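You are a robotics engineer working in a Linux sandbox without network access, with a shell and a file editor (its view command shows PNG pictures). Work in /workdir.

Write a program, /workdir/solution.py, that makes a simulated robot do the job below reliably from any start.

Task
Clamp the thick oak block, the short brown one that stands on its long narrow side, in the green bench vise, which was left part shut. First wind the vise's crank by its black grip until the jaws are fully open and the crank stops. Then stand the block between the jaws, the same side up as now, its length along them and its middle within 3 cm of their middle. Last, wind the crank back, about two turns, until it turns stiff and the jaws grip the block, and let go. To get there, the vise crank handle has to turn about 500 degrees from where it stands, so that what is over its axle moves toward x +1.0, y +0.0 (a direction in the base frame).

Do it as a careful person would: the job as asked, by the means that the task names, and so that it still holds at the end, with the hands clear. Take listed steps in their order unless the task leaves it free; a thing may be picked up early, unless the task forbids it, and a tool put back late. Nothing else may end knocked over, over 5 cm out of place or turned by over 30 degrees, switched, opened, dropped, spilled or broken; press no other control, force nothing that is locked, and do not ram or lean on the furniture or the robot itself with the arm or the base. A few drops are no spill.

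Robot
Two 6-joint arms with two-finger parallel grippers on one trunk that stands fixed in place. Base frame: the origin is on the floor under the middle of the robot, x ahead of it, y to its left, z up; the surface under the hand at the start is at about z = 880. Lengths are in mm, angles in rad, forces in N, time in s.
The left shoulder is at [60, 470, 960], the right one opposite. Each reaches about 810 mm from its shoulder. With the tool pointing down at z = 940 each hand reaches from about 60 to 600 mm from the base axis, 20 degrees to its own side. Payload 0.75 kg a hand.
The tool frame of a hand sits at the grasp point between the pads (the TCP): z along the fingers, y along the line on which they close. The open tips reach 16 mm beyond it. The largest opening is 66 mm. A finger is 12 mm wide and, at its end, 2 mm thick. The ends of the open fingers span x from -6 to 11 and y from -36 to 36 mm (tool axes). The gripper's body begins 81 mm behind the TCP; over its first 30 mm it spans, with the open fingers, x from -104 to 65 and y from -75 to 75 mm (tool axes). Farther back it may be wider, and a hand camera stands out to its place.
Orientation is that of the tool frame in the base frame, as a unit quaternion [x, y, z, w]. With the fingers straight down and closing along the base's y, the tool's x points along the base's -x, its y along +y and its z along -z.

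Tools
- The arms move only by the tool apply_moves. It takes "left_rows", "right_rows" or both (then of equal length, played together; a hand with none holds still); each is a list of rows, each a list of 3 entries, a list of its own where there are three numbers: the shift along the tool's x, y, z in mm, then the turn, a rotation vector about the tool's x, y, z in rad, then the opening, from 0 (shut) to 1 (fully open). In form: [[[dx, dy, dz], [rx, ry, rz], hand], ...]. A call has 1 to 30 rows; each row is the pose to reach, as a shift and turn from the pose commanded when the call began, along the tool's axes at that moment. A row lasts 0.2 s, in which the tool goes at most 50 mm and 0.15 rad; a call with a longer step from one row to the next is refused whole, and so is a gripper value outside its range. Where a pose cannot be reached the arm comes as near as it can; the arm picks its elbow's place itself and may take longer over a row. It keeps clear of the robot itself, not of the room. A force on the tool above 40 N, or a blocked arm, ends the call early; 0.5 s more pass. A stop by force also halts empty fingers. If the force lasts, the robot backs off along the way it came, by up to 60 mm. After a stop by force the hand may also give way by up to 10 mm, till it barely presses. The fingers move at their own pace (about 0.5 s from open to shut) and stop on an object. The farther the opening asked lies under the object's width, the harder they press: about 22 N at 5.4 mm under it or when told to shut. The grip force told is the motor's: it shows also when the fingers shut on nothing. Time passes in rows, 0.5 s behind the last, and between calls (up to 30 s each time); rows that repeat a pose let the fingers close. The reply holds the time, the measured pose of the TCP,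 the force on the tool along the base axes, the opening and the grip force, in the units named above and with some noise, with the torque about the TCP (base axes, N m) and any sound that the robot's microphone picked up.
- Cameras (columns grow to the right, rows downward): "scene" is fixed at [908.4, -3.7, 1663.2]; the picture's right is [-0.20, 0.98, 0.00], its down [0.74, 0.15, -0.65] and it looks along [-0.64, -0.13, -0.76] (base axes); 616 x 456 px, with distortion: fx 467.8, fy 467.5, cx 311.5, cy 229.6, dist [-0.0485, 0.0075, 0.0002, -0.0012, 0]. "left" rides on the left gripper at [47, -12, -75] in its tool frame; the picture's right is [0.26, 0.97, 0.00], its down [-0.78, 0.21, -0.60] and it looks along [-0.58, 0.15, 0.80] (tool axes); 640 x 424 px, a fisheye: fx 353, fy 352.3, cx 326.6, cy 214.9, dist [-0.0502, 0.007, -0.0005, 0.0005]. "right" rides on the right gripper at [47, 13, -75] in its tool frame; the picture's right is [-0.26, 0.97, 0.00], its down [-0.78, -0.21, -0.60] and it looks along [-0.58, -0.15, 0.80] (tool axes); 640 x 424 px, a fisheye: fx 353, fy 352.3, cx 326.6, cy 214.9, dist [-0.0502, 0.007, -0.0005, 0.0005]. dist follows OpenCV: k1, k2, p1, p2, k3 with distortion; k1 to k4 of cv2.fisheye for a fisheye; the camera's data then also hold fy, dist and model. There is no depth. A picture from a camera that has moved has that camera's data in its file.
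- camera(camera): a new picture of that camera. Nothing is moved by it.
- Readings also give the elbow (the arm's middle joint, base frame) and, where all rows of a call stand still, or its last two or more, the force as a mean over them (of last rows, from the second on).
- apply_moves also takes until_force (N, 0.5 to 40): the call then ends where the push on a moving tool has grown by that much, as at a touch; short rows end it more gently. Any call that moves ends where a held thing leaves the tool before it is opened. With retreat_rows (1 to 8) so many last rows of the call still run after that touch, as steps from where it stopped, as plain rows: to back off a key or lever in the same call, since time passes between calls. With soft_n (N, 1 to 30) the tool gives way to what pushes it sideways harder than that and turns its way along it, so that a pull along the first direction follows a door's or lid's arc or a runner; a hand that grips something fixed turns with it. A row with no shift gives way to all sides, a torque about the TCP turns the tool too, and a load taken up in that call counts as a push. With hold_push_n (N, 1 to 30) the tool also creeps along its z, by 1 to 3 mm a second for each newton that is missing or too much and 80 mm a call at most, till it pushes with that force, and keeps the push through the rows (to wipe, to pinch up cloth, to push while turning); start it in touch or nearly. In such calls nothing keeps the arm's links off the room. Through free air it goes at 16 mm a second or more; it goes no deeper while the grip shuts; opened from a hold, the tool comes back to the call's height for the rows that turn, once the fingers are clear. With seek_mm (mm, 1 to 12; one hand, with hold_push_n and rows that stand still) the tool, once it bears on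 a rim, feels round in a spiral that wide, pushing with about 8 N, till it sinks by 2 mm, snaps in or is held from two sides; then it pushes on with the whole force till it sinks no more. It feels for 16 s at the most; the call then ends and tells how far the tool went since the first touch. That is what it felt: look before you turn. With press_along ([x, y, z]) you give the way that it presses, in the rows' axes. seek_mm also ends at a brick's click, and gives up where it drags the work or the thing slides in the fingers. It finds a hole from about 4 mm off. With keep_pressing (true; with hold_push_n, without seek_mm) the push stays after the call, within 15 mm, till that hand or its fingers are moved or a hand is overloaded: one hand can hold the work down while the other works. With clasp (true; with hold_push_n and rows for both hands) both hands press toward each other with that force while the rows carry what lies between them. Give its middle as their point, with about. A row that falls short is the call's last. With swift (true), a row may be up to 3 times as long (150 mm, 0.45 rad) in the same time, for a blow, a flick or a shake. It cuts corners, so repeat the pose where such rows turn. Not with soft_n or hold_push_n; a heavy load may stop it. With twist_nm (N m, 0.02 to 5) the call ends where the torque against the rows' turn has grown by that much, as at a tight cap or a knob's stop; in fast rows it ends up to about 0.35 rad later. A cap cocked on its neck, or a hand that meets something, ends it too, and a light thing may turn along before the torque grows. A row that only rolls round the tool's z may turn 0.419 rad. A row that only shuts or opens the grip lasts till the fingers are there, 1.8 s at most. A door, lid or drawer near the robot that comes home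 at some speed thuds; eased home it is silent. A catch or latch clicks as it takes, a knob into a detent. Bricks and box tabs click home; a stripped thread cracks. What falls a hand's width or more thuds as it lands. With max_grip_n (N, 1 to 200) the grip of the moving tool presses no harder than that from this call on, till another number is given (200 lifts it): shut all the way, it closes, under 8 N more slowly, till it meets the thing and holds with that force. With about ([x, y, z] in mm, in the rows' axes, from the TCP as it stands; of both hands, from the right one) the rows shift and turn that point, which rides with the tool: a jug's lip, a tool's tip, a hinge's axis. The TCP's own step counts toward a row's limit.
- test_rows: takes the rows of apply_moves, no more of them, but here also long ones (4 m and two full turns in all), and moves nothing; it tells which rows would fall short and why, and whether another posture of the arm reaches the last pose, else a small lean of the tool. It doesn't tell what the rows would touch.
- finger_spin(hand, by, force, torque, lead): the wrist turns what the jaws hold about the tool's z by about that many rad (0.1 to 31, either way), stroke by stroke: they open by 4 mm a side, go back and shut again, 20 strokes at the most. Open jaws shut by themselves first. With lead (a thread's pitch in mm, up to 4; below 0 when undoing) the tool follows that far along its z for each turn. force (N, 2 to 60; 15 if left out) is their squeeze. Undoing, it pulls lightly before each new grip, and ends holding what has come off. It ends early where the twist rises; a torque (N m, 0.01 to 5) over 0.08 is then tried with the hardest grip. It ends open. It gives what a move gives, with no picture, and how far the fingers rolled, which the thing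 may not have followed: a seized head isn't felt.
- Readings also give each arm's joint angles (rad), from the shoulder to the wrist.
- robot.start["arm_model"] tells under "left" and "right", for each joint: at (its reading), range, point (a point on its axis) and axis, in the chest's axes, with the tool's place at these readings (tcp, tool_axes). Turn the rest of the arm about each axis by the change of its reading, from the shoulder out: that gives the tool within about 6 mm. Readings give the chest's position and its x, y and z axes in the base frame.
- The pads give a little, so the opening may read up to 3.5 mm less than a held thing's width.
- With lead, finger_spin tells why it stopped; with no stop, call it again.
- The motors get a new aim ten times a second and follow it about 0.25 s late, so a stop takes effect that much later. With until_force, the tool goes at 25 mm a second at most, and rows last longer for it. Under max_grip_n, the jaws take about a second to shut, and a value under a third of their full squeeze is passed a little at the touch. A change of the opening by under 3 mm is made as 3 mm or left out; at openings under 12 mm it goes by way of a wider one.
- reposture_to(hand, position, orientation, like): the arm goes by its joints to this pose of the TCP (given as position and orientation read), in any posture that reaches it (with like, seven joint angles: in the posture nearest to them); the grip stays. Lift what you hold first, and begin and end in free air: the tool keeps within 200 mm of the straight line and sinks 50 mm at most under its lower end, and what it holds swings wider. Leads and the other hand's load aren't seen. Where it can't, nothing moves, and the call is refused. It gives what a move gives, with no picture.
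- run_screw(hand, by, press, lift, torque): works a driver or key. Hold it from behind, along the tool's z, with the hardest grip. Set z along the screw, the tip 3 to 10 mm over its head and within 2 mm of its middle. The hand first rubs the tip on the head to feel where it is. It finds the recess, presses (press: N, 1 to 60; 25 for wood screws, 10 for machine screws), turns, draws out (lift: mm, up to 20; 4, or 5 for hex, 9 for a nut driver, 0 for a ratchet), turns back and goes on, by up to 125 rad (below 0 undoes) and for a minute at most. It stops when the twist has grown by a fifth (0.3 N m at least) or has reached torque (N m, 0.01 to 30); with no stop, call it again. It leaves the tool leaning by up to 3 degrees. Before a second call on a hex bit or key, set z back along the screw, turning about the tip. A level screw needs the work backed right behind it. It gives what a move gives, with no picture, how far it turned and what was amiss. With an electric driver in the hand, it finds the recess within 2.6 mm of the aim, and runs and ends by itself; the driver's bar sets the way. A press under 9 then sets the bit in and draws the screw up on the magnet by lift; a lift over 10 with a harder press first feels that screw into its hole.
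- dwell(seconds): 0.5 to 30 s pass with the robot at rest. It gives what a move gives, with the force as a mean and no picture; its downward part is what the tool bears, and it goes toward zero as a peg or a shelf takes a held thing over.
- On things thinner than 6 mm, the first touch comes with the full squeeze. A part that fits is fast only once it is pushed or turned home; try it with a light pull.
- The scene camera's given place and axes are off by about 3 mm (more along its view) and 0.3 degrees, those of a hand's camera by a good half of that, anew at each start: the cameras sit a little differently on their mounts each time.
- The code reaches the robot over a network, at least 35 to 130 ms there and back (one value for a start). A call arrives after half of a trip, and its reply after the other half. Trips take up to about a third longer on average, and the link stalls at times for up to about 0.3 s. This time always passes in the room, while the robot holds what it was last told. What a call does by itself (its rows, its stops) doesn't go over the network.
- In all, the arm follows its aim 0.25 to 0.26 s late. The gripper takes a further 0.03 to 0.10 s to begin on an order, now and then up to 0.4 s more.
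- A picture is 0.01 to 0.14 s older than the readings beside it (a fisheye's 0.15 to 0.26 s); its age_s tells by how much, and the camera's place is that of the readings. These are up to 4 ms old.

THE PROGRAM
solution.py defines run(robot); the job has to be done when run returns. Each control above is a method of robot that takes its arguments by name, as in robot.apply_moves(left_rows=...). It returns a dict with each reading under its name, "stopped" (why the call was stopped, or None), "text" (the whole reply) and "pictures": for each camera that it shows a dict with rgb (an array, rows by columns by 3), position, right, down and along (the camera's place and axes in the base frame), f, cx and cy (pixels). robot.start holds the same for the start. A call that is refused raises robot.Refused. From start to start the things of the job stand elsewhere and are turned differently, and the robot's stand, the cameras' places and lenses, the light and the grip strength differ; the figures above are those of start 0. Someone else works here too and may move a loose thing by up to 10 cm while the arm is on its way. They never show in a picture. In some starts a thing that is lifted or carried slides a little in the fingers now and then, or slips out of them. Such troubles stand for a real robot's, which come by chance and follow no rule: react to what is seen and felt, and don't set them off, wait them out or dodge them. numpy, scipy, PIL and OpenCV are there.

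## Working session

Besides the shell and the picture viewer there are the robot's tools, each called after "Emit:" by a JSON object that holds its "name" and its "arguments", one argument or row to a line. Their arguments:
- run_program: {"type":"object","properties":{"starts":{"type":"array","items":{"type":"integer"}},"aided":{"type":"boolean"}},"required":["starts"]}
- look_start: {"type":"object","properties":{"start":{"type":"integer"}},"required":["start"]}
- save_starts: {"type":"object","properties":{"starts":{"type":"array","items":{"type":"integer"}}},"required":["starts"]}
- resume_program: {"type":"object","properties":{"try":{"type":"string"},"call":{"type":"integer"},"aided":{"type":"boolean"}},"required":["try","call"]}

Start 0 reads:
clock: 0.0
left_position: [278.2, 84.5, 1124.3]
left_orientation: [0.001, 1.0, 0.006, -0.003]
left_ft_force: [-0.3, 0.8, 0.7]
left_torque: [0.0, 0.01, -0.03]
left_width: 66.1
left_grasp_force: 0.1
left_joint angles: [1.056, 0.375, 0.0, 0.833, 0.0, 1.95, 1.054]
left_elbow: [141.0, 325.7, 1217.1]
right_position: [308.9, -174.1, 1126.1]
right_orientation: [-0.001, 1.0, -0.004, -0.002]
right_ft_force: [0.9, 0.4, -1.0]
right_torque: [0.0, 0.0, 0.02]
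right_width: 66.1
right_grasp_force: 0.1
right_joint angles: [0.873, 0.133, 0.0, 1.183, -0.002, 1.836, 0.871]
right_elbow: [123.1, -395.1, 1249.9]
chest position: [-0.0, 0.1, 960.1]
chest axes: [[1.0, 0.0, 0.0], [0.0, 1.0, 0.0], [0.0, 0.0, 1.0]]
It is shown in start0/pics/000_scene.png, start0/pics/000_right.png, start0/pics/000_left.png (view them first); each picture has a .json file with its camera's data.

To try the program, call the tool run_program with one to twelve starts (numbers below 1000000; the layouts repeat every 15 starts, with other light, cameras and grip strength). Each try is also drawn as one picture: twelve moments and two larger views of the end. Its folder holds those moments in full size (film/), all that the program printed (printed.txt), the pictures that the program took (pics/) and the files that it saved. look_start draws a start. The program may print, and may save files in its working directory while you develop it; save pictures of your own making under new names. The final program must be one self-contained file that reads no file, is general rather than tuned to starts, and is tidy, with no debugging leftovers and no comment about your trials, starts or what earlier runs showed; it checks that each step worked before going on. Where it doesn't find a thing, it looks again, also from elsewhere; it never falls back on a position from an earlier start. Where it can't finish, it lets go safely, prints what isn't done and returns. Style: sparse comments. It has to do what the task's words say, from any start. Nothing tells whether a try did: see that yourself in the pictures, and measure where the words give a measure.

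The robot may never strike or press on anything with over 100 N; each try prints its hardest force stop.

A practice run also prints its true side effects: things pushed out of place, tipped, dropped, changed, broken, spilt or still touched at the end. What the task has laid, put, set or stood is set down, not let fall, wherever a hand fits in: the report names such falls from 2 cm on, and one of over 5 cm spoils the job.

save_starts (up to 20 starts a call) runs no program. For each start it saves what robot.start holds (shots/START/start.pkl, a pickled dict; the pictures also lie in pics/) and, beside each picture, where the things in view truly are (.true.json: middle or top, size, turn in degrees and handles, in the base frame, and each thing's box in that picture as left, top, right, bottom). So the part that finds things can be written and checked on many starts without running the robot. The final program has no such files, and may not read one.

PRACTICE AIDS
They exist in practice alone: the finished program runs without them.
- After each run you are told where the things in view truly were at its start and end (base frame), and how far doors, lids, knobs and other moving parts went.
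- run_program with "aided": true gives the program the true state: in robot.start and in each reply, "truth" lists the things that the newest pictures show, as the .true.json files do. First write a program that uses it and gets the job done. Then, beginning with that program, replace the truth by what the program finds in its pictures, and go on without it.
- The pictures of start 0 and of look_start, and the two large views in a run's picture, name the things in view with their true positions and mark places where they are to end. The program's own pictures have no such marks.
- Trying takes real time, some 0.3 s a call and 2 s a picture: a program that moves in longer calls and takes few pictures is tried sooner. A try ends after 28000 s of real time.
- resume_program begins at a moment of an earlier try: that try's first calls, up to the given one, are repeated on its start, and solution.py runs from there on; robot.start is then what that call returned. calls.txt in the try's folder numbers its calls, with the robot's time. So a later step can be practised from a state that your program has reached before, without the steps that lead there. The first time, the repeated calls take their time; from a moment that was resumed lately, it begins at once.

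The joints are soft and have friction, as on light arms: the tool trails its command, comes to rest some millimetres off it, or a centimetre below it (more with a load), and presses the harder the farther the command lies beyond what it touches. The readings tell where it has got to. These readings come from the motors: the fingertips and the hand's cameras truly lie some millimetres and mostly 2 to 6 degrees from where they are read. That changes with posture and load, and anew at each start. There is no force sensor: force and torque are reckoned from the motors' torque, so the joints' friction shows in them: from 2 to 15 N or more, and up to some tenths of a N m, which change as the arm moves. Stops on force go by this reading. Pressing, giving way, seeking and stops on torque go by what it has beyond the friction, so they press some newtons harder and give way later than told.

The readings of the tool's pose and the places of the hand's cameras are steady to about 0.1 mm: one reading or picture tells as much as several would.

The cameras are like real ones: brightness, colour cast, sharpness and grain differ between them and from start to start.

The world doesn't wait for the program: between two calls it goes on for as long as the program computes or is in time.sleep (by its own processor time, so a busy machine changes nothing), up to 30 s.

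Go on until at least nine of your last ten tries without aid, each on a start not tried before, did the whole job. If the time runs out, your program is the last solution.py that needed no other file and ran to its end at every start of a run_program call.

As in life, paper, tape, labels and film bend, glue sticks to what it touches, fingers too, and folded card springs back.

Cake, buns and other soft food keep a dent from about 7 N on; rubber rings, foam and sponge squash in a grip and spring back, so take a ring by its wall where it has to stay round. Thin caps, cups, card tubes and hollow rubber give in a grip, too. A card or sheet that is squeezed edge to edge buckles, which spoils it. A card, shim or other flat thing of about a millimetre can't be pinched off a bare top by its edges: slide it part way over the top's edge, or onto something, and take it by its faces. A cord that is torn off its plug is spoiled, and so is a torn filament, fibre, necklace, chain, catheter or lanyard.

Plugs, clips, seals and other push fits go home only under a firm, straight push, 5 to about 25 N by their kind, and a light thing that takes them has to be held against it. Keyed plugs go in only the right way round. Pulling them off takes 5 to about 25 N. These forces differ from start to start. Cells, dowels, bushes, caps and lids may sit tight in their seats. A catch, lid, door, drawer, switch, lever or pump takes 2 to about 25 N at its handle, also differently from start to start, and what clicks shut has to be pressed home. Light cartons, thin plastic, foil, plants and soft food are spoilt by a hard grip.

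```bash
cd /workdir; ls -laR . | head -50; cat start0/pics/*.json; nproc; python3 -c "import cv2, scipy, numpy; print(cv2.__version__, scipy.__version__, numpy.__version__)"
```

```text
.:
total 16
drwxr-xr-x  4 agent agent 4096 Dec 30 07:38 .
drwxr-xr-x 22 root  root  4096 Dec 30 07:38 ..
drwxr-xr-x  2 agent agent 4096 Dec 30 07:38 pics
drwxr-xr-x  3 agent agent 4096 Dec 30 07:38 start0

./pics:
total 8
drwxr-xr-x 2 agent agent 4096 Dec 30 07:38 .
drwxr-xr-x 4 agent agent 4096 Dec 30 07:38 ..

./start0:
total 12
drwxr-xr-x 3 agent agent 4096 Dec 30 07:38 .
drwxr-xr-x 4 agent agent 4096 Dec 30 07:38 ..
drwxr-xr-x 2 agent agent 4096 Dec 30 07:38 pics

./start0/pics:
total 1244
drwxr-xr-x 2 agent agent   4096 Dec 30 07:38 .
drwxr-xr-x 3 agent agent   4096 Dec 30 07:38 ..
-rw-r--r-- 1 agent agent    269 Jan  1  1970 000_left.json
-rw-r--r-- 1 agent agent 395886 Jan  1  1970 000_left.png
-rw-r--r-- 1 agent agent    270 Jan  1  1970 000_right.json
-rw-r--r-- 1 agent agent 421747 Jan  1  1970 000_right.png
-rw-r--r-- 1 agent agent    273 Jan  1  1970 000_scene.json
-rw-r--r-- 1 agent agent 433665 Jan  1  1970 000_scene.png
{"position": [230.9, 71.1, 1199.3], "right": [-0.255, 0.9668, 0.0146], "down": [0.7798, 0.1967, 0.5944], "along": [0.5718, 0.163, -0.8041], "f": 353.0, "cx": 326.6, "cy": 214.9, "fy": 352.3, "dist": [-0.0502, 0.007, -0.0005, 0.0005], "model": "fisheye", "age_s": 0.182}{"position": [261.8, -161.2, 1201.1], "right": [0.2547, 0.967, -0.0082], "down": [0.7787, -0.2, 0.5946], "along": [0.5733, -0.1577, -0.804], "f": 353.0, "cx": 326.6, "cy": 214.9, "fy": 352.3, "dist": [-0.0502, 0.007, -0.0005, 0.0005], "model": "fisheye", "age_s": 0.191}{"position": [908.4, -3.7, 1663.2], "right": [-0.1994, 0.9799, 0.0], "down": [0.7406, 0.1507, -0.6549], "along": [-0.6417, -0.1306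, -0.7557], "f": 467.8, "cx": 311.5, "cy": 229.6, "fy": 467.5, "dist": [-0.0485, 0.0075, 0.0002, -0.0012, 0], "model": "radial", "age_s": 0.06}2
4.12.0 1.16.1 2.3.5
```

View /workdir/start0/pics/000_scene.png

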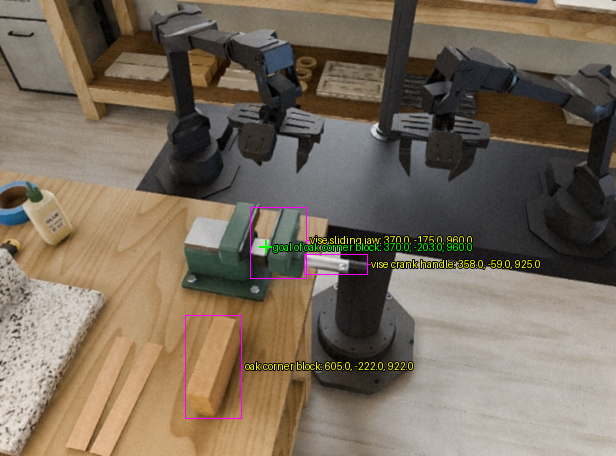

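View /workdir/start0/pics/000_right.png

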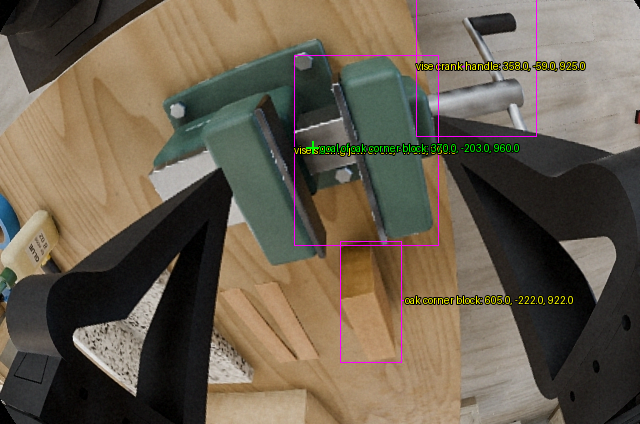

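View /workdir/start0/pics/000_left.png

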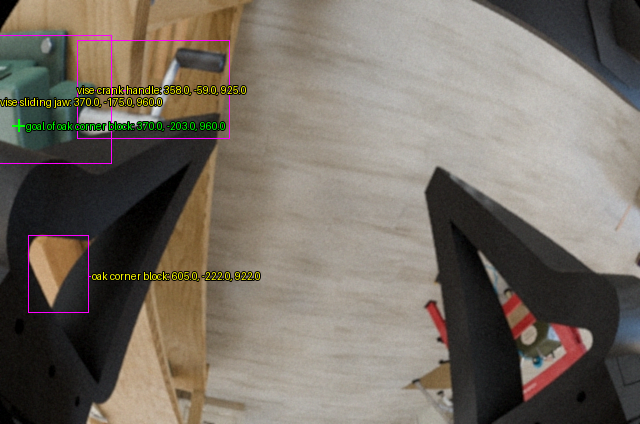

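Emit:
{"name": "save_starts", "arguments": {
  "starts": [0,1,2,3,4,5,6,7,8,9,10,11,12,13,14,15,16,17,18,19]
}}

```text
shots/0: start.pkl, pics/000_scene.true.json, pics/000_right.true.json, pics/000_left.true.json
shots/1: start.pkl, pics/000_scene.true.json, pics/000_right.true.json, pics/000_left.true.json
shots/2: start.pkl, pics/000_scene.true.json, pics/000_right.true.json, pics/000_left.true.json
shots/3: start.pkl, pics/000_scene.true.json, pics/000_right.true.json, pics/000_left.true.json
shots/4: start.pkl, pics/000_scene.true.json, pics/000_right.true.json, pics/000_left.true.json
shots/5: start.pkl, pics/000_scene.true.json, pics/000_right.true.json, pics/000_left.true.json
shots/6: start.pkl, pics/000_scene.true.json, pics/000_right.true.json, pics/000_left.true.json
shots/7: start.pkl, pics/000_scene.true.json, pics/000_right.true.json, pics/000_left.true.json
shots/8: start.pkl, pics/000_scene.true.json, pics/000_right.true.json, pics/000_left.true.json
shots/9: start.pkl, pics/000_scene.true.json, pics/000_right.true.json, pics/000_left.true.json
shots/10: start.pkl, pics/000_scene.true.json, pics/000_right.true.json, pics/000_left.true.json
shots/11: start.pkl, pics/000_scene.true.json, pics/000_right.true.json, pics/000_left.true.json
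shots/12: start.pkl, pics/000_scene.true.json, pics/000_right.true.json, pics/000_left.true.json
shots/13: start.pkl, pics/000_scene.true.json, pics/000_right.true.json, pics/000_left.true.json
shots/14: start.pkl, pics/000_scene.true.json, pics/000_right.true.json, pics/000_left.true.json
shots/15: start.pkl, pics/000_scene.true.json, pics/000_right.true.json, pics/000_left.true.json
shots/16: start.pkl, pics/000_scene.true.json, pics/000_right.true.json, pics/000_left.true.json
shots/17: start.pkl, pics/000_scene.true.json, pics/000_right.true.json, pics/000_left.true.json
shots/18: start.pkl, pics/000_scene.true.json, pics/000_right.true.json, pics/000_left.true.json
shots/19: start.pkl, pics/000_scene.true.json, pics/000_right.true.json, pics/000_left.true.json
```

```bash
cd /workdir; ls shots/0 shots/0/pics; cat shots/0/pics/*.true.json; python3 -c "
import pickle
s=pickle.load(open('shots/0/start.pkl','rb'))
for k,v in s.items():
    if k=='pictures':
        for c,p in v.items(): print(c,{a:(b if a!='rgb' else b.shape) for a,b in p.items()})
    else: print(k,':',v)
"
```

```text
shots/0:
pics
start.pkl

shots/0/pics:
000_left.json
000_left.png
000_left.true.json
000_right.json
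000_right.png
000_right.true.json
000_scene.json
000_scene.png
000_scene.true.json
{"time_s": 0.0, "things": [{"name": "vise crank handle", "centre": [358.0, -59.0, 925.0], "handles": [[319.0, -18.0, 879.0]], "moves": "turns", "axis": [0.0, -1.0, 0.0], "pivot": [370.0, -113.0, 940.0], "now": 500.0, "shut_open": [0.0, 2880.0], "box": [77, 40, 229, 138]}, {"name": "oak corner block", "centre": [605.0, -222.0, 922.0], "size": [140.0, 38.0, 85.0], "yaw": 0.0, "tilt": 0, "foot_top_z": [880.0, 965.0], "box": [28, 235, 88, 312]}, {"name": "vise jaws", "top": [370.0, -203.0, 960.0], "size": [40.0, 40.0], "yaw": 180.0}, {"name": "vise sliding jaw", "centre": [370.0, -175.0, 960.0], "moves": "slides", "axis": [0.0, -1.0, 0.0], "now": 8.3, "shut_open": [0.0, 48.0], "box": [-26, 35, 111, 163]}]}{"time_s": 0.0, "things": [{"name": "vise crank handle", "centre": [358.0, -59.0, 925.0], "handles": [[319.0, -18.0, 879.0]], "moves": "turns", "axis": [0.0, -1.0, 0.0], "pivot": [370.0, -113.0, 940.0], "now": 500.0, "shut_open": [0.0, 2880.0], "box": [416, -4, 536, 136]}, {"name": "oak corner block", "centre": [605.0, -222.0, 922.0], "size": [140.0, 38.0, 85.0], "yaw": 0.0, "tilt": 0, "foot_top_z": [880.0, 965.0], "box": [340, 241, 401, 362]}, {"name": "vise jaws", "top": [370.0, -203.0, 960.0], "size": [40.0, 40.0], "yaw": 180.0}, {"name": "vise sliding jaw", "centre": [370.0, -175.0, 960.0], "moves": "slides", "axis": [0.0, -1.0, 0.0], "now": 8.3, "shut_open": [0.0, 48.0], "box": [294, 55, 438, 245]}]}{"time_s": 0.0, "things": [{"name": "vise crank handle", "centre": [358.0, -59.0, 925.0], "handles": [[319.0, -18.0, 879.0]], "moves": "turns", "axis": [0.0, -1.0, 0.0], "pivot": [370.0, -113.0, 940.0], "now": 500.0, "shut_open": [0.0, 2880.0], "box": [304, 254, 367, 274]}, {"name": "oak corner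 block", "centre": [605.0, -222.0, 922.0], "size": [140.0, 38.0, 85.0], "yaw": 0.0, "tilt": 0, "foot_top_z": [880.0, 965.0], "box": [185, 315, 241, 418]}, {"name": "vise jaws", "top": [370.0, -203.0, 960.0], "size": [40.0, 40.0], "yaw": 180.0}, {"name": "vise sliding jaw", "centre": [370.0, -175.0, 960.0], "moves": "slides", "axis": [0.0, -1.0, 0.0], "now": 8.3, "shut_open": [0.0, 48.0], "box": [250, 207, 306, 278]}]}stopped : None
text : clock: 0.0
left_position: [278.2, 84.5, 1124.3]
left_orientation: [0.001, 1.0, 0.006, -0.003]
left_ft_force: [-0.3, 0.8, 0.7]
left_torque: [0.0, 0.01, -0.03]
left_width: 66.1
left_grasp_force: 0.1
left_joint angles: [1.056, 0.375, 0.0, 0.833, 0.0, 1.95, 1.054]
left_elbow: [141.0, 325.7, 1217.1]
right_position: [308.9, -174.1, 1126.1]
right_orientation: [-0.001, 1.0, -0.004, -0.002]
right_ft_force: [0.9, 0.4, -1.0]
right_torque: [0.0, 0.0, 0.02]
right_width: 66.1
right_grasp_force: 0.1
right_joint angles: [0.873, 0.133, 0.0, 1.183, -0.002, 1.836, 0.871]
right_elbow: [123.1, -395.1, 1249.9]
chest position: [-0.0, 0.1, 960.1]
chest axes: [[1.0, 0.0, 0.0], [0.0, 1.0, 0.0], [0.0, 0.0, 1.0]]
clock : 0.0
left_position : [278.2, 84.5, 1124.3]
left_orientation : [0.001, 1.0, 0.006, -0.003]
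left_ft_force : [-0.3, 0.8, 0.7]
left_torque : [0.0, 0.01, -0.03]
left_width : 66.1
left_grasp_force : 0.1
left_joint angles : [1.056, 0.375, 0.0, 0.833, 0.0, 1.95, 1.054]
left_elbow : [141.0, 325.7, 1217.1]
right_position : [308.9, -174.1, 1126.1]
right_orientation : [-0.001, 1.0, -0.004, -0.002]
right_ft_force : [0.9, 0.4, -1.0]
right_torque : [0.0, 0.0, 0.02]
right_width : 66.1
right_grasp_force : 0.1
right_joint angles : [0.873, 0.133, 0.0, 1.183, -0.002, 1.836, 0.871]
right_elbow : [123.1, -395.1, 1249.9]
chest position : [-0.0, 0.1, 960.1]
chest axes : [[1.0, 0.0, 0.0], [0.0, 1.0, 0.0], [0.0, 0.0, 1.0]]
scene {'position': array([ 908.4,   -3.7, 1663.2]), 'right': array([-0.1994,  0.9799,  0.    ]), 'down': array([ 0.7406,  0.1507, -0.6549]), 'along': array([-0.6417, -0.1306, -0.7557]), 'f': 467.8, 'cx': 311.5, 'cy': 229.6, 'fy': 467.5, 'dist': array([-0.0485,  0.0075,  0.0002, -0.0012,  0.    ]), 'model': 'radial', 'age_s': 0.06, 'rgb': (456, 616, 3)}
right {'position': array([ 261.8, -161.2, 1201.1]), 'right': array([ 0.2547,  0.967 , -0.0082]), 'down': array([ 0.7787, -0.2   ,  0.5946]), 'along': array([ 0.5733, -0.1577, -0.804 ]), 'f': 353.0, 'cx': 326.6, 'cy': 214.9, 'fy': 352.3, 'dist': array([-0.0502,  0.007 , -0.0005,  0.0005]), 'model': 'fisheye', 'age_s': 0.191, 'rgb': (424, 640, 3)}
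left {'position': array([ 230.9,   71.1, 1199.3]), 'right': array([-0.255 ,  0.9668,  0.0146]), 'down': array([0.7798, 0.1967, 0.5944]), 'along': array([ 0.5718,  0.163 , -0.8041]), 'f': 353.0, 'cx': 326.6, 'cy': 214.9, 'fy': 352.3, 'dist': array([-0.0502,  0.007 , -0.0005,  0.0005]), 'model': 'fisheye', 'age_s': 0.182, 'rgb': (424, 640, 3)}
arm_model : {'left': {'at': [1.05558, 0.37507, 0.0, 0.83182, 0.00017, 1.94901, 1.05366], 'range': [[-3.05433, 3.05433], [-1.81514, 1.22173], [0.0, 0.0], [0.03491, 3.10669], [-3.05433, 3.05433], [-1.8326, 2.19911], [-3.05433, 3.05433]], 'point': [[60.0, 470.0, -48.1], [60.0, 470.0, 0.0], [60.0, 470.0, 0.0], [141.4, 326.1, 257.3], [233.5, 163.5, 328.5], [279.6, 82.2, 364.1], [278.8, 83.5, 259.4]], 'axis': [[0.0, 0.0, -1.0], [0.8702, 0.4927, 0.0], [0.0, 0.0, 0.0], [0.8702, 0.4927, 0.0], [-0.4604, 0.8132, -0.3559], [0.8702, 0.4926, -0.0001], [0.0072, -0.0124, 0.9999]], 'slides': [False, False, False, False, False, False, False], 'tcp': [278.2, 84.6, 164.4], 'tool_axes': [[-1.0, 0.0012, 0.0064], [0.0012, 0.9999, 0.0123], [-0.0064, 0.0124, -0.9999]]}, 'right': {'at': [0.87266, 0.13177, 0.0, 1.18281, -0.00157, 1.83678, 0.8704], 'range': [[-3.05433, 3.05433], [-1.81514, 1.22173], [0.0, 0.0], [0.03491, 3.10669], [-3.05433, 3.05433], [-1.8326, 2.19911], [-3.05433, 3.05433]], 'point': [[60.0, -470.0, -48.0], [60.0, -470.0, 0.0], [60.0, -470.0, 0.0], [123.3, -394.6, 289.6], [247.6, -246.4, 340.3], [309.8, -172.3, 365.6], [309.3, -173.2, 260.9]], 'axis': [[0.0, 0.0, 1.0], [-0.766, 0.6428, 0.0], [0.0, 0.0, 0.0], [-0.766, 0.6428, 0.0], [0.6218, 0.741, 0.2534], [-0.7658, 0.6431, -0.0015], [-0.0052, -0.0084, -1.0]], 'slides': [False, False, False, False, False, False, False], 'tcp': [308.9, -174.0, 165.9], 'tool_axes': [[-1.0, -0.001, 0.0044], [-0.001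, 1.0, -0.0084], [-0.0044, -0.0084, -1.0]]}}
```

```bash
cd /workdir; cat > summ.py <<'E'
import json,pickle,sys,numpy as np
from PIL import Image
for s in range(20):
    st=pickle.load(open(f'shots/{s}/start.pkl','rb'))
    T={}
    for c in ['scene','left','right']:
        for t in json.load(open(f'shots/{s}/pics/000_{c}.true.json'))['things']: T[t['name']]=t
    print(s,'L',st['left_position'],'R',st['right_position'],'chest',st['chest position'],'cam',st['pictures']['scene']['position'],st['pictures']['scene']['along'], st['pictures']['scene']['f'],st['pictures']['scene']['rgb'].shape)
    for n,t in T.items(): print('    ',{k:v for k,v in t.items() if k not in('box','moves','shut_open')})
ims=[Image.open(f'shots/{s}/pics/000_scene.png') for s in range(15)]
for k in range(3):
    W=Image.new('RGB',(616*3,456*2))
    for i in range(6):
        j=k*6+i
        if j<20: W.paste(Image.open(f'shots/{j}/pics/000_scene.png'),((i%3)*616,(i//3)*456))
    W.save(f'pics/m{k}.png')
E
python3 summ.py
```

```text
0 L [278.2, 84.5, 1124.3] R [308.9, -174.1, 1126.1] chest [-0.0, 0.1, 960.1] cam [ 908.4   -3.7 1663.2] [-0.6417 -0.1306 -0.7557] 467.8 (456, 616, 3)
     {'name': 'vise crank handle', 'centre': [358.0, -59.0, 925.0], 'handles': [[319.0, -18.0, 879.0]], 'axis': [0.0, -1.0, 0.0], 'pivot': [370.0, -113.0, 940.0], 'now': 500.0}
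     {'name': 'oak corner block', 'centre': [605.0, -222.0, 922.0], 'size': [140.0, 38.0, 85.0], 'yaw': 0.0, 'tilt': 0, 'foot_top_z': [880.0, 965.0]}
     {'name': 'vise jaws', 'top': [370.0, -203.0, 960.0], 'size': [40.0, 40.0], 'yaw': 180.0}
     {'name': 'vise sliding jaw', 'centre': [370.0, -175.0, 960.0], 'axis': [0.0, -1.0, 0.0], 'now': 8.3}
1 L [366.1, 424.6, 1126.6] R [300.4, -470.3, 1158.6] chest [0.1, 0.0, 960.1] cam [-463.4  413.4 2022.8] [ 0.5971 -0.2987 -0.7445] 576.6 (456, 616, 3)
     {'name': 'vise crank handle', 'centre': [295.0, 211.0, 925.0], 'handles': [[238.0, 212.0, 879.0]], 'axis': [0.71, -0.71, 0.0], 'pivot': [342.0, 181.0, 940.0], 'now': 500.0}
     {'name': 'oak corner block', 'centre': [670.0, 298.0, 922.0], 'size': [140.0, 38.0, 85.0], 'yaw': 45.0, 'tilt': 0, 'foot_top_z': [880.0, 965.0]}
     {'name': 'vise jaws', 'top': [405.0, 118.0, 960.0], 'size': [40.0, 40.0], 'yaw': -135.0}
     {'name': 'vise sliding jaw', 'centre': [385.0, 138.0, 960.0], 'axis': [0.71, -0.71, 0.0], 'now': 8.3}
2 L [285.6, 54.1, 1124.2] R [290.3, -203.4, 1125.6] chest [-0.0, -0.0, 959.8] cam [1442.8 -128.4 1696. ] [-0.8303  0.0084 -0.5573] 576.6 (456, 616, 3)
     {'name': 'vise crank handle', 'centre': [358.0, -59.0, 925.0], 'handles': [[319.0, -18.0, 879.0]], 'axis': [0.0, -1.0, 0.0], 'pivot': [370.0, -113.0, 940.0], 'now': 500.0}
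     {'name': 'oak corner block', 'centre': [710.0, -237.0, 922.0], 'size': [140.0, 38.0, 85.0], 'yaw': 0.0, 'tilt': 0, 'foot_top_z': [880.0, 965.0]}
     {'name': 'vise jaws', 'top': [370.0, -203.0, 960.0], 'size': [40.0, 40.0], 'yaw': 180.0}
     {'name': 'vise sliding jaw', 'centre': [370.0, -175.0, 960.0], 'axis': [0.0, -1.0, 0.0], 'now': 8.3}
3 L [396.8, 469.7, 1122.0] R [340.9, -310.6, 1125.9] chest [-0.0, -0.0, 959.9] cam [-262.3 -744.9 1874.4] [ 0.543   0.5424 -0.6411] 576.6 (456, 616, 3)
     {'name': 'vise crank handle', 'centre': [358.0, -159.0, 925.0], 'handles': [[319.0, -118.0, 879.0]], 'axis': [0.0, -1.0, 0.0], 'pivot': [370.0, -213.0, 940.0], 'now': 500.0}
     {'name': 'oak corner block', 'centre': [517.0, -362.0, 922.0], 'size': [140.0, 38.0, 85.0], 'yaw': 0.0, 'tilt': 0, 'foot_top_z': [880.0, 965.0]}
     {'name': 'vise jaws', 'top': [370.0, -303.0, 960.0], 'size': [40.0, 40.0], 'yaw': 180.0}
     {'name': 'vise sliding jaw', 'centre': [370.0, -275.0, 960.0], 'axis': [0.0, -1.0, 0.0], 'now': 8.3}
4 L [274.5, 316.4, 1171.8] R [300.3, -470.2, 1158.2] chest [0.1, -0.2, 959.8] cam [1124.7  299.2 2085.3] [-0.5506 -0.2403 -0.7994] 576.6 (456, 616, 3)
     {'name': 'vise crank handle', 'centre': [295.0, 211.0, 925.0], 'handles': [[238.0, 212.0, 879.0]], 'axis': [0.71, -0.71, 0.0], 'pivot': [342.0, 181.0, 940.0], 'now': 500.0}
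     {'name': 'oak corner block', 'centre': [560.0, 267.0, 922.0], 'size': [140.0, 38.0, 85.0], 'yaw': 45.0, 'tilt': 0, 'foot_top_z': [880.0, 965.0]}
     {'name': 'vise sliding jaw', 'centre': [385.0, 138.0, 960.0], 'axis': [0.71, -0.71, 0.0], 'now': 8.3}
5 L [285.6, 52.0, 1124.2] R [278.9, -218.5, 1126.1] chest [-0.1, 0.1, 960.1] cam [1076.9    5.8 1542.3] [-0.7693 -0.1847 -0.6116] 488.4 (456, 616, 3)
     {'name': 'vise crank handle', 'centre': [358.0, -109.0, 925.0], 'handles': [[319.0, -68.0, 879.0]], 'axis': [0.0, -1.0, 0.0], 'pivot': [370.0, -163.0, 940.0], 'now': 500.0}
     {'name': 'oak corner block', 'centre': [674.0, -245.0, 922.0], 'size': [140.0, 38.0, 85.0], 'yaw': 0.0, 'tilt': 0, 'foot_top_z': [880.0, 965.0]}
     {'name': 'vise jaws', 'top': [370.0, -253.0, 960.0], 'size': [40.0, 40.0], 'yaw': 180.0}
     {'name': 'vise sliding jaw', 'centre': [370.0, -225.0, 960.0], 'axis': [0.0, -1.0, 0.0], 'now': 8.3}
6 L [281.5, 71.2, 1124.8] R [329.0, -259.1, 1126.8] chest [0.1, 0.1, 960.2] cam [1040.2 -129.8 1615. ] [-7.162e-01 -2.000e-04 -6.979e-01] 441.1 (456, 616, 3)
     {'name': 'vise crank handle', 'centre': [358.0, -59.0, 925.0], 'handles': [[319.0, -18.0, 879.0]], 'axis': [0.0, -1.0, 0.0], 'pivot': [370.0, -113.0, 940.0], 'now': 500.0}
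     {'name': 'oak corner block', 'centre': [673.0, -257.0, 922.0], 'size': [140.0, 38.0, 85.0], 'yaw': 0.0, 'tilt': 0, 'foot_top_z': [880.0, 965.0]}
     {'name': 'vise jaws', 'top': [370.0, -203.0, 960.0], 'size': [40.0, 40.0], 'yaw': 180.0}
     {'name': 'vise sliding jaw', 'centre': [370.0, -175.0, 960.0], 'axis': [0.0, -1.0, 0.0], 'now': 8.3}
7 L [279.1, 80.0, 1124.5] R [295.6, -194.7, 1125.6] chest [0.2, 0.1, 960.0] cam [ 712.  -403.  1723.1] [-0.4144  0.3717 -0.8307] 421.2 (456, 616, 3)
     {'name': 'vise crank handle', 'centre': [358.0, -59.0, 925.0], 'handles': [[319.0, -18.0, 879.0]], 'axis': [0.0, -1.0, 0.0], 'pivot': [370.0, -113.0, 940.0], 'now': 500.0}
     {'name': 'oak corner block', 'centre': [602.0, -231.0, 922.0], 'size': [140.0, 38.0, 85.0], 'yaw': 0.0, 'tilt': 0, 'foot_top_z': [880.0, 965.0]}
     {'name': 'vise jaws', 'top': [370.0, -203.0, 960.0], 'size': [40.0, 40.0], 'yaw': 180.0}
     {'name': 'vise sliding jaw', 'centre': [370.0, -175.0, 960.0], 'axis': [0.0, -1.0, 0.0], 'now': 8.3}
8 L [300.3, 469.6, 1158.2] R [267.3, -322.4, 1192.1] chest [0.0, 0.0, 960.1] cam [ 980.    -3.7 1741.1] [-0.6649  0.0251 -0.7465] 463.7 (456, 616, 3)
     {'name': 'vise crank handle', 'centre': [358.0, -159.0, 925.0], 'handles': [[319.0, -118.0, 879.0]], 'axis': [0.0, -1.0, 0.0], 'pivot': [370.0, -213.0, 940.0], 'now': 500.0}
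     {'name': 'oak corner block', 'centre': [534.0, -333.0, 922.0], 'size': [140.0, 38.0, 85.0], 'yaw': 0.0, 'tilt': 0, 'foot_top_z': [880.0, 965.0]}
     {'name': 'vise jaws', 'top': [370.0, -303.0, 960.0], 'size': [40.0, 40.0], 'yaw': 180.0}
     {'name': 'vise sliding jaw', 'centre': [370.0, -275.0, 960.0], 'axis': [0.0, -1.0, 0.0], 'now': 8.3}
9 L [283.6, 63.9, 1124.6] R [278.9, -218.6, 1150.1] chest [-0.2, -0.0, 960.0] cam [1050.8 -140.3 1535.2] [-0.7772  0.048  -0.6275] 459.5 (456, 616, 3)
     {'name': 'vise crank handle', 'centre': [358.0, -59.0, 925.0], 'handles': [[319.0, -18.0, 879.0]], 'axis': [0.0, -1.0, 0.0], 'pivot': [370.0, -113.0, 940.0], 'now': 500.0}
     {'name': 'oak corner block', 'centre': [638.0, -211.0, 922.0], 'size': [140.0, 38.0, 85.0], 'yaw': 0.0, 'tilt': 0, 'foot_top_z': [880.0, 965.0]}
     {'name': 'vise jaws', 'top': [370.0, -203.0, 960.0], 'size': [40.0, 40.0], 'yaw': 180.0}
     {'name': 'vise sliding jaw', 'centre': [370.0, -175.0, 960.0], 'axis': [0.0, -1.0, 0.0], 'now': 8.3}
10 L [270.4, 107.0, 1124.4] R [269.2, -109.1, 1125.1] chest [0.3, -0.0, 960.1] cam [1280.9   66.6 1833.9] [-0.7268 -0.1134 -0.6774] 576.6 (456, 616, 3)
     {'name': 'vise crank handle', 'centre': [408.0, -9.0, 925.0], 'handles': [[369.0, 32.0, 879.0]], 'axis': [0.0, -1.0, 0.0], 'pivot': [420.0, -63.0, 940.0], 'now': 500.0}
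     {'name': 'oak corner block', 'centre': [663.0, -176.0, 922.0], 'size': [140.0, 38.0, 85.0], 'yaw': 0.0, 'tilt': 0, 'foot_top_z': [880.0, 965.0]}
     {'name': 'vise jaws', 'top': [420.0, -153.0, 960.0], 'size': [40.0, 40.0], 'yaw': 180.0}
     {'name': 'vise sliding jaw', 'centre': [420.0, -125.0, 960.0], 'axis': [0.0, -1.0, 0.0], 'now': 8.3}
11 L [254.9, 332.5, 1194.8] R [300.2, -469.6, 1158.2] chest [-0.1, 0.2, 960.0] cam [ 256.9 -677.3 1719.5] [ 0.0398  0.8147 -0.5785] 576.6 (456, 616, 3)
     {'name': 'vise crank handle', 'centre': [295.0, 211.0, 925.0], 'handles': [[238.0, 212.0, 879.0]], 'axis': [0.71, -0.71, 0.0], 'pivot': [342.0, 181.0, 940.0], 'now': 500.0}
     {'name': 'oak corner block', 'centre': [602.0, 257.0, 922.0], 'size': [140.0, 38.0, 85.0], 'yaw': 45.0, 'tilt': 0, 'foot_top_z': [880.0, 965.0]}
     {'name': 'vise sliding jaw', 'centre': [385.0, 138.0, 960.0], 'axis': [0.71, -0.71, 0.0], 'now': 8.3}
12 L [278.7, 82.8, 1124.4] R [280.7, -216.5, 1126.4] chest [-0.2, 0.1, 960.0] cam [1087.6 -160.4 1544.6] [-0.7759  0.0283 -0.6302] 469.8 (456, 616, 3)
     {'name': 'vise crank handle', 'centre': [408.0, -59.0, 925.0], 'handles': [[369.0, -18.0, 879.0]], 'axis': [0.0, -1.0, 0.0], 'pivot': [420.0, -113.0, 940.0], 'now': 500.0}
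     {'name': 'oak corner block', 'centre': [664.0, -274.0, 922.0], 'size': [140.0, 38.0, 85.0], 'yaw': 0.0, 'tilt': 0, 'foot_top_z': [880.0, 965.0]}
     {'name': 'vise jaws', 'top': [420.0, -203.0, 960.0], 'size': [40.0, 40.0], 'yaw': 180.0}
     {'name': 'vise sliding jaw', 'centre': [420.0, -175.0, 960.0], 'axis': [0.0, -1.0, 0.0], 'now': 8.3}
13 L [284.1, 61.3, 1124.5] R [284.9, -210.6, 1126.0] chest [-0.1, 0.1, 960.1] cam [1109.4   10.6 1556.4] [-0.7629 -0.1693 -0.6239] 468.1 (456, 616, 3)
     {'name': 'vise crank handle', 'centre': [358.0, -59.0, 925.0], 'handles': [[319.0, -18.0, 879.0]], 'axis': [0.0, -1.0, 0.0], 'pivot': [370.0, -113.0, 940.0], 'now': 500.0}
     {'name': 'oak corner block', 'centre': [714.0, -218.0, 922.0], 'size': [140.0, 38.0, 85.0], 'yaw': 0.0, 'tilt': 0, 'foot_top_z': [880.0, 965.0]}
     {'name': 'vise jaws', 'top': [370.0, -203.0, 960.0], 'size': [40.0, 40.0], 'yaw': 180.0}
     {'name': 'vise sliding jaw', 'centre': [370.0, -175.0, 960.0], 'axis': [0.0, -1.0, 0.0], 'now': 8.3}
14 L [280.1, 361.2, 1167.0] R [300.0, -469.8, 1158.4] chest [0.1, 0.0, 959.9] cam [ 247.9 -690.5 1712.8] [ 0.102   0.8194 -0.564 ] 576.6 (456, 616, 3)
     {'name': 'vise crank handle', 'centre': [366.0, 211.0, 925.0], 'handles': [[309.0, 212.0, 879.0]], 'axis': [0.71, -0.71, 0.0], 'pivot': [412.0, 181.0, 940.0], 'now': 500.0}
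     {'name': 'oak corner block', 'centre': [668.0, 282.0, 922.0], 'size': [140.0, 38.0, 85.0], 'yaw': 45.0, 'tilt': 0, 'foot_top_z': [880.0, 965.0]}
     {'name': 'vise sliding jaw', 'centre': [456.0, 138.0, 960.0], 'axis': [0.71, -0.71, 0.0], 'now': 8.3}
15 L [287.2, 47.1, 1123.8] R [314.1, -164.0, 1125.3] chest [0.0, -0.0, 960.1] cam [ 935.5 -127.6 1632.5] [-0.6735  0.0196 -0.7389] 440.6 (456, 616, 3)
     {'name': 'vise crank handle', 'centre': [358.0, -59.0, 925.0], 'handles': [[319.0, -18.0, 879.0]], 'axis': [0.0, -1.0, 0.0], 'pivot': [370.0, -113.0, 940.0], 'now': 500.0}
     {'name': 'oak corner block', 'centre': [605.0, -222.0, 922.0], 'size': [140.0, 38.0, 85.0], 'yaw': 0.0, 'tilt': 0, 'foot_top_z': [880.0, 965.0]}
     {'name': 'vise jaws', 'top': [370.0, -203.0, 960.0], 'size': [40.0, 40.0], 'yaw': 180.0}
     {'name': 'vise sliding jaw', 'centre': [370.0, -175.0, 960.0], 'axis': [0.0, -1.0, 0.0], 'now': 8.3}
16 L [289.8, 427.0, 1154.6] R [300.2, -470.3, 1158.3] chest [-0.1, 0.1, 960.1] cam [ 330.2 -635.4 1786.3] [-0.0009  0.7806 -0.6251] 576.6 (456, 616, 3)
     {'name': 'vise crank handle', 'centre': [295.0, 211.0, 925.0], 'handles': [[238.0, 212.0, 879.0]], 'axis': [0.71, -0.71, 0.0], 'pivot': [342.0, 181.0, 940.0], 'now': 500.0}
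     {'name': 'oak corner block', 'centre': [670.0, 298.0, 922.0], 'size': [140.0, 38.0, 85.0], 'yaw': 45.0, 'tilt': 0, 'foot_top_z': [880.0, 965.0]}
     {'name': 'vise sliding jaw', 'centre': [385.0, 138.0, 960.0], 'axis': [0.71, -0.71, 0.0], 'now': 8.3}
17 L [278.6, 81.6, 1124.7] R [279.6, -218.2, 1126.2] chest [-0.1, 0.1, 960.1] cam [1321.3  -40.5 1867.5] [-0.7245 -0.0579 -0.6868] 576.6 (456, 616, 3)
     {'name': 'vise crank handle', 'centre': [358.0, -59.0, 925.0], 'handles': [[319.0, -18.0, 879.0]], 'axis': [0.0, -1.0, 0.0], 'pivot': [370.0, -113.0, 940.0], 'now': 500.0}
     {'name': 'oak corner block', 'centre': [710.0, -237.0, 922.0], 'size': [140.0, 38.0, 85.0], 'yaw': 0.0, 'tilt': 0, 'foot_top_z': [880.0, 965.0]}
     {'name': 'vise jaws', 'top': [370.0, -203.0, 960.0], 'size': [40.0, 40.0], 'yaw': 180.0}
     {'name': 'vise sliding jaw', 'centre': [370.0, -175.0, 960.0], 'axis': [0.0, -1.0, 0.0], 'now': 8.3}
18 L [396.8, 469.6, 1122.1] R [376.7, -369.5, 1126.2] chest [-0.0, -0.1, 959.9] cam [-221.3 -423.7 1640.9] [ 0.6505  0.4191 -0.6334] 576.6 (456, 616, 3)
     {'name': 'vise crank handle', 'centre': [358.0, -159.0, 925.0], 'handles': [[319.0, -118.0, 879.0]], 'axis': [0.0, -1.0, 0.0], 'pivot': [370.0, -213.0, 940.0], 'now': 500.0}
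     {'name': 'oak corner block', 'centre': [517.0, -362.0, 922.0], 'size': [140.0, 38.0, 85.0], 'yaw': 0.0, 'tilt': 0, 'foot_top_z': [880.0, 965.0]}
     {'name': 'vise jaws', 'top': [370.0, -303.0, 960.0], 'size': [40.0, 40.0], 'yaw': 180.0}
     {'name': 'vise sliding jaw', 'centre': [370.0, -275.0, 960.0], 'axis': [0.0, -1.0, 0.0], 'now': 8.3}
     {'name': 'cedar shim', 'centre': [670.0, -510.0, 883.0], 'size': [200.0, 34.0, 7.0], 'yaw': 3.0, 'tilt': 0, 'foot_top_z': [880.0, 887.0]}
     {'name': 'wood glue bottle', 'centre': [370.0, -770.0, 962.0], 'size': [60.0, 38.0, 165.0], 'yaw': 160.0, 'tilt': 0, 'foot_top_z': [880.0, 1045.0]}
19 L [311.1, 345.2, 1150.4] R [300.5, -470.2, 1158.2] chest [-0.1, 0.1, 960.0] cam [ 920.6  341.7 1765.7] [-0.5326 -0.3256 -0.7813] 485.9 (456, 616, 3)
     {'name': 'vise crank handle', 'centre': [295.0, 211.0, 925.0], 'handles': [[238.0, 212.0, 879.0]], 'axis': [0.71, -0.71, 0.0], 'pivot': [342.0, 181.0, 940.0], 'now': 500.0}
     {'name': 'oak corner block', 'centre': [560.0, 267.0, 922.0], 'size': [140.0, 38.0, 85.0], 'yaw': 45.0, 'tilt': 0, 'foot_top_z': [880.0, 965.0]}
     {'name': 'vise jaws', 'top': [405.0, 118.0, 960.0], 'size': [40.0, 40.0], 'yaw': -135.0}
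     {'name': 'vise sliding jaw', 'centre': [385.0, 138.0, 960.0], 'axis': [0.71, -0.71, 0.0], 'now': 8.3}
```

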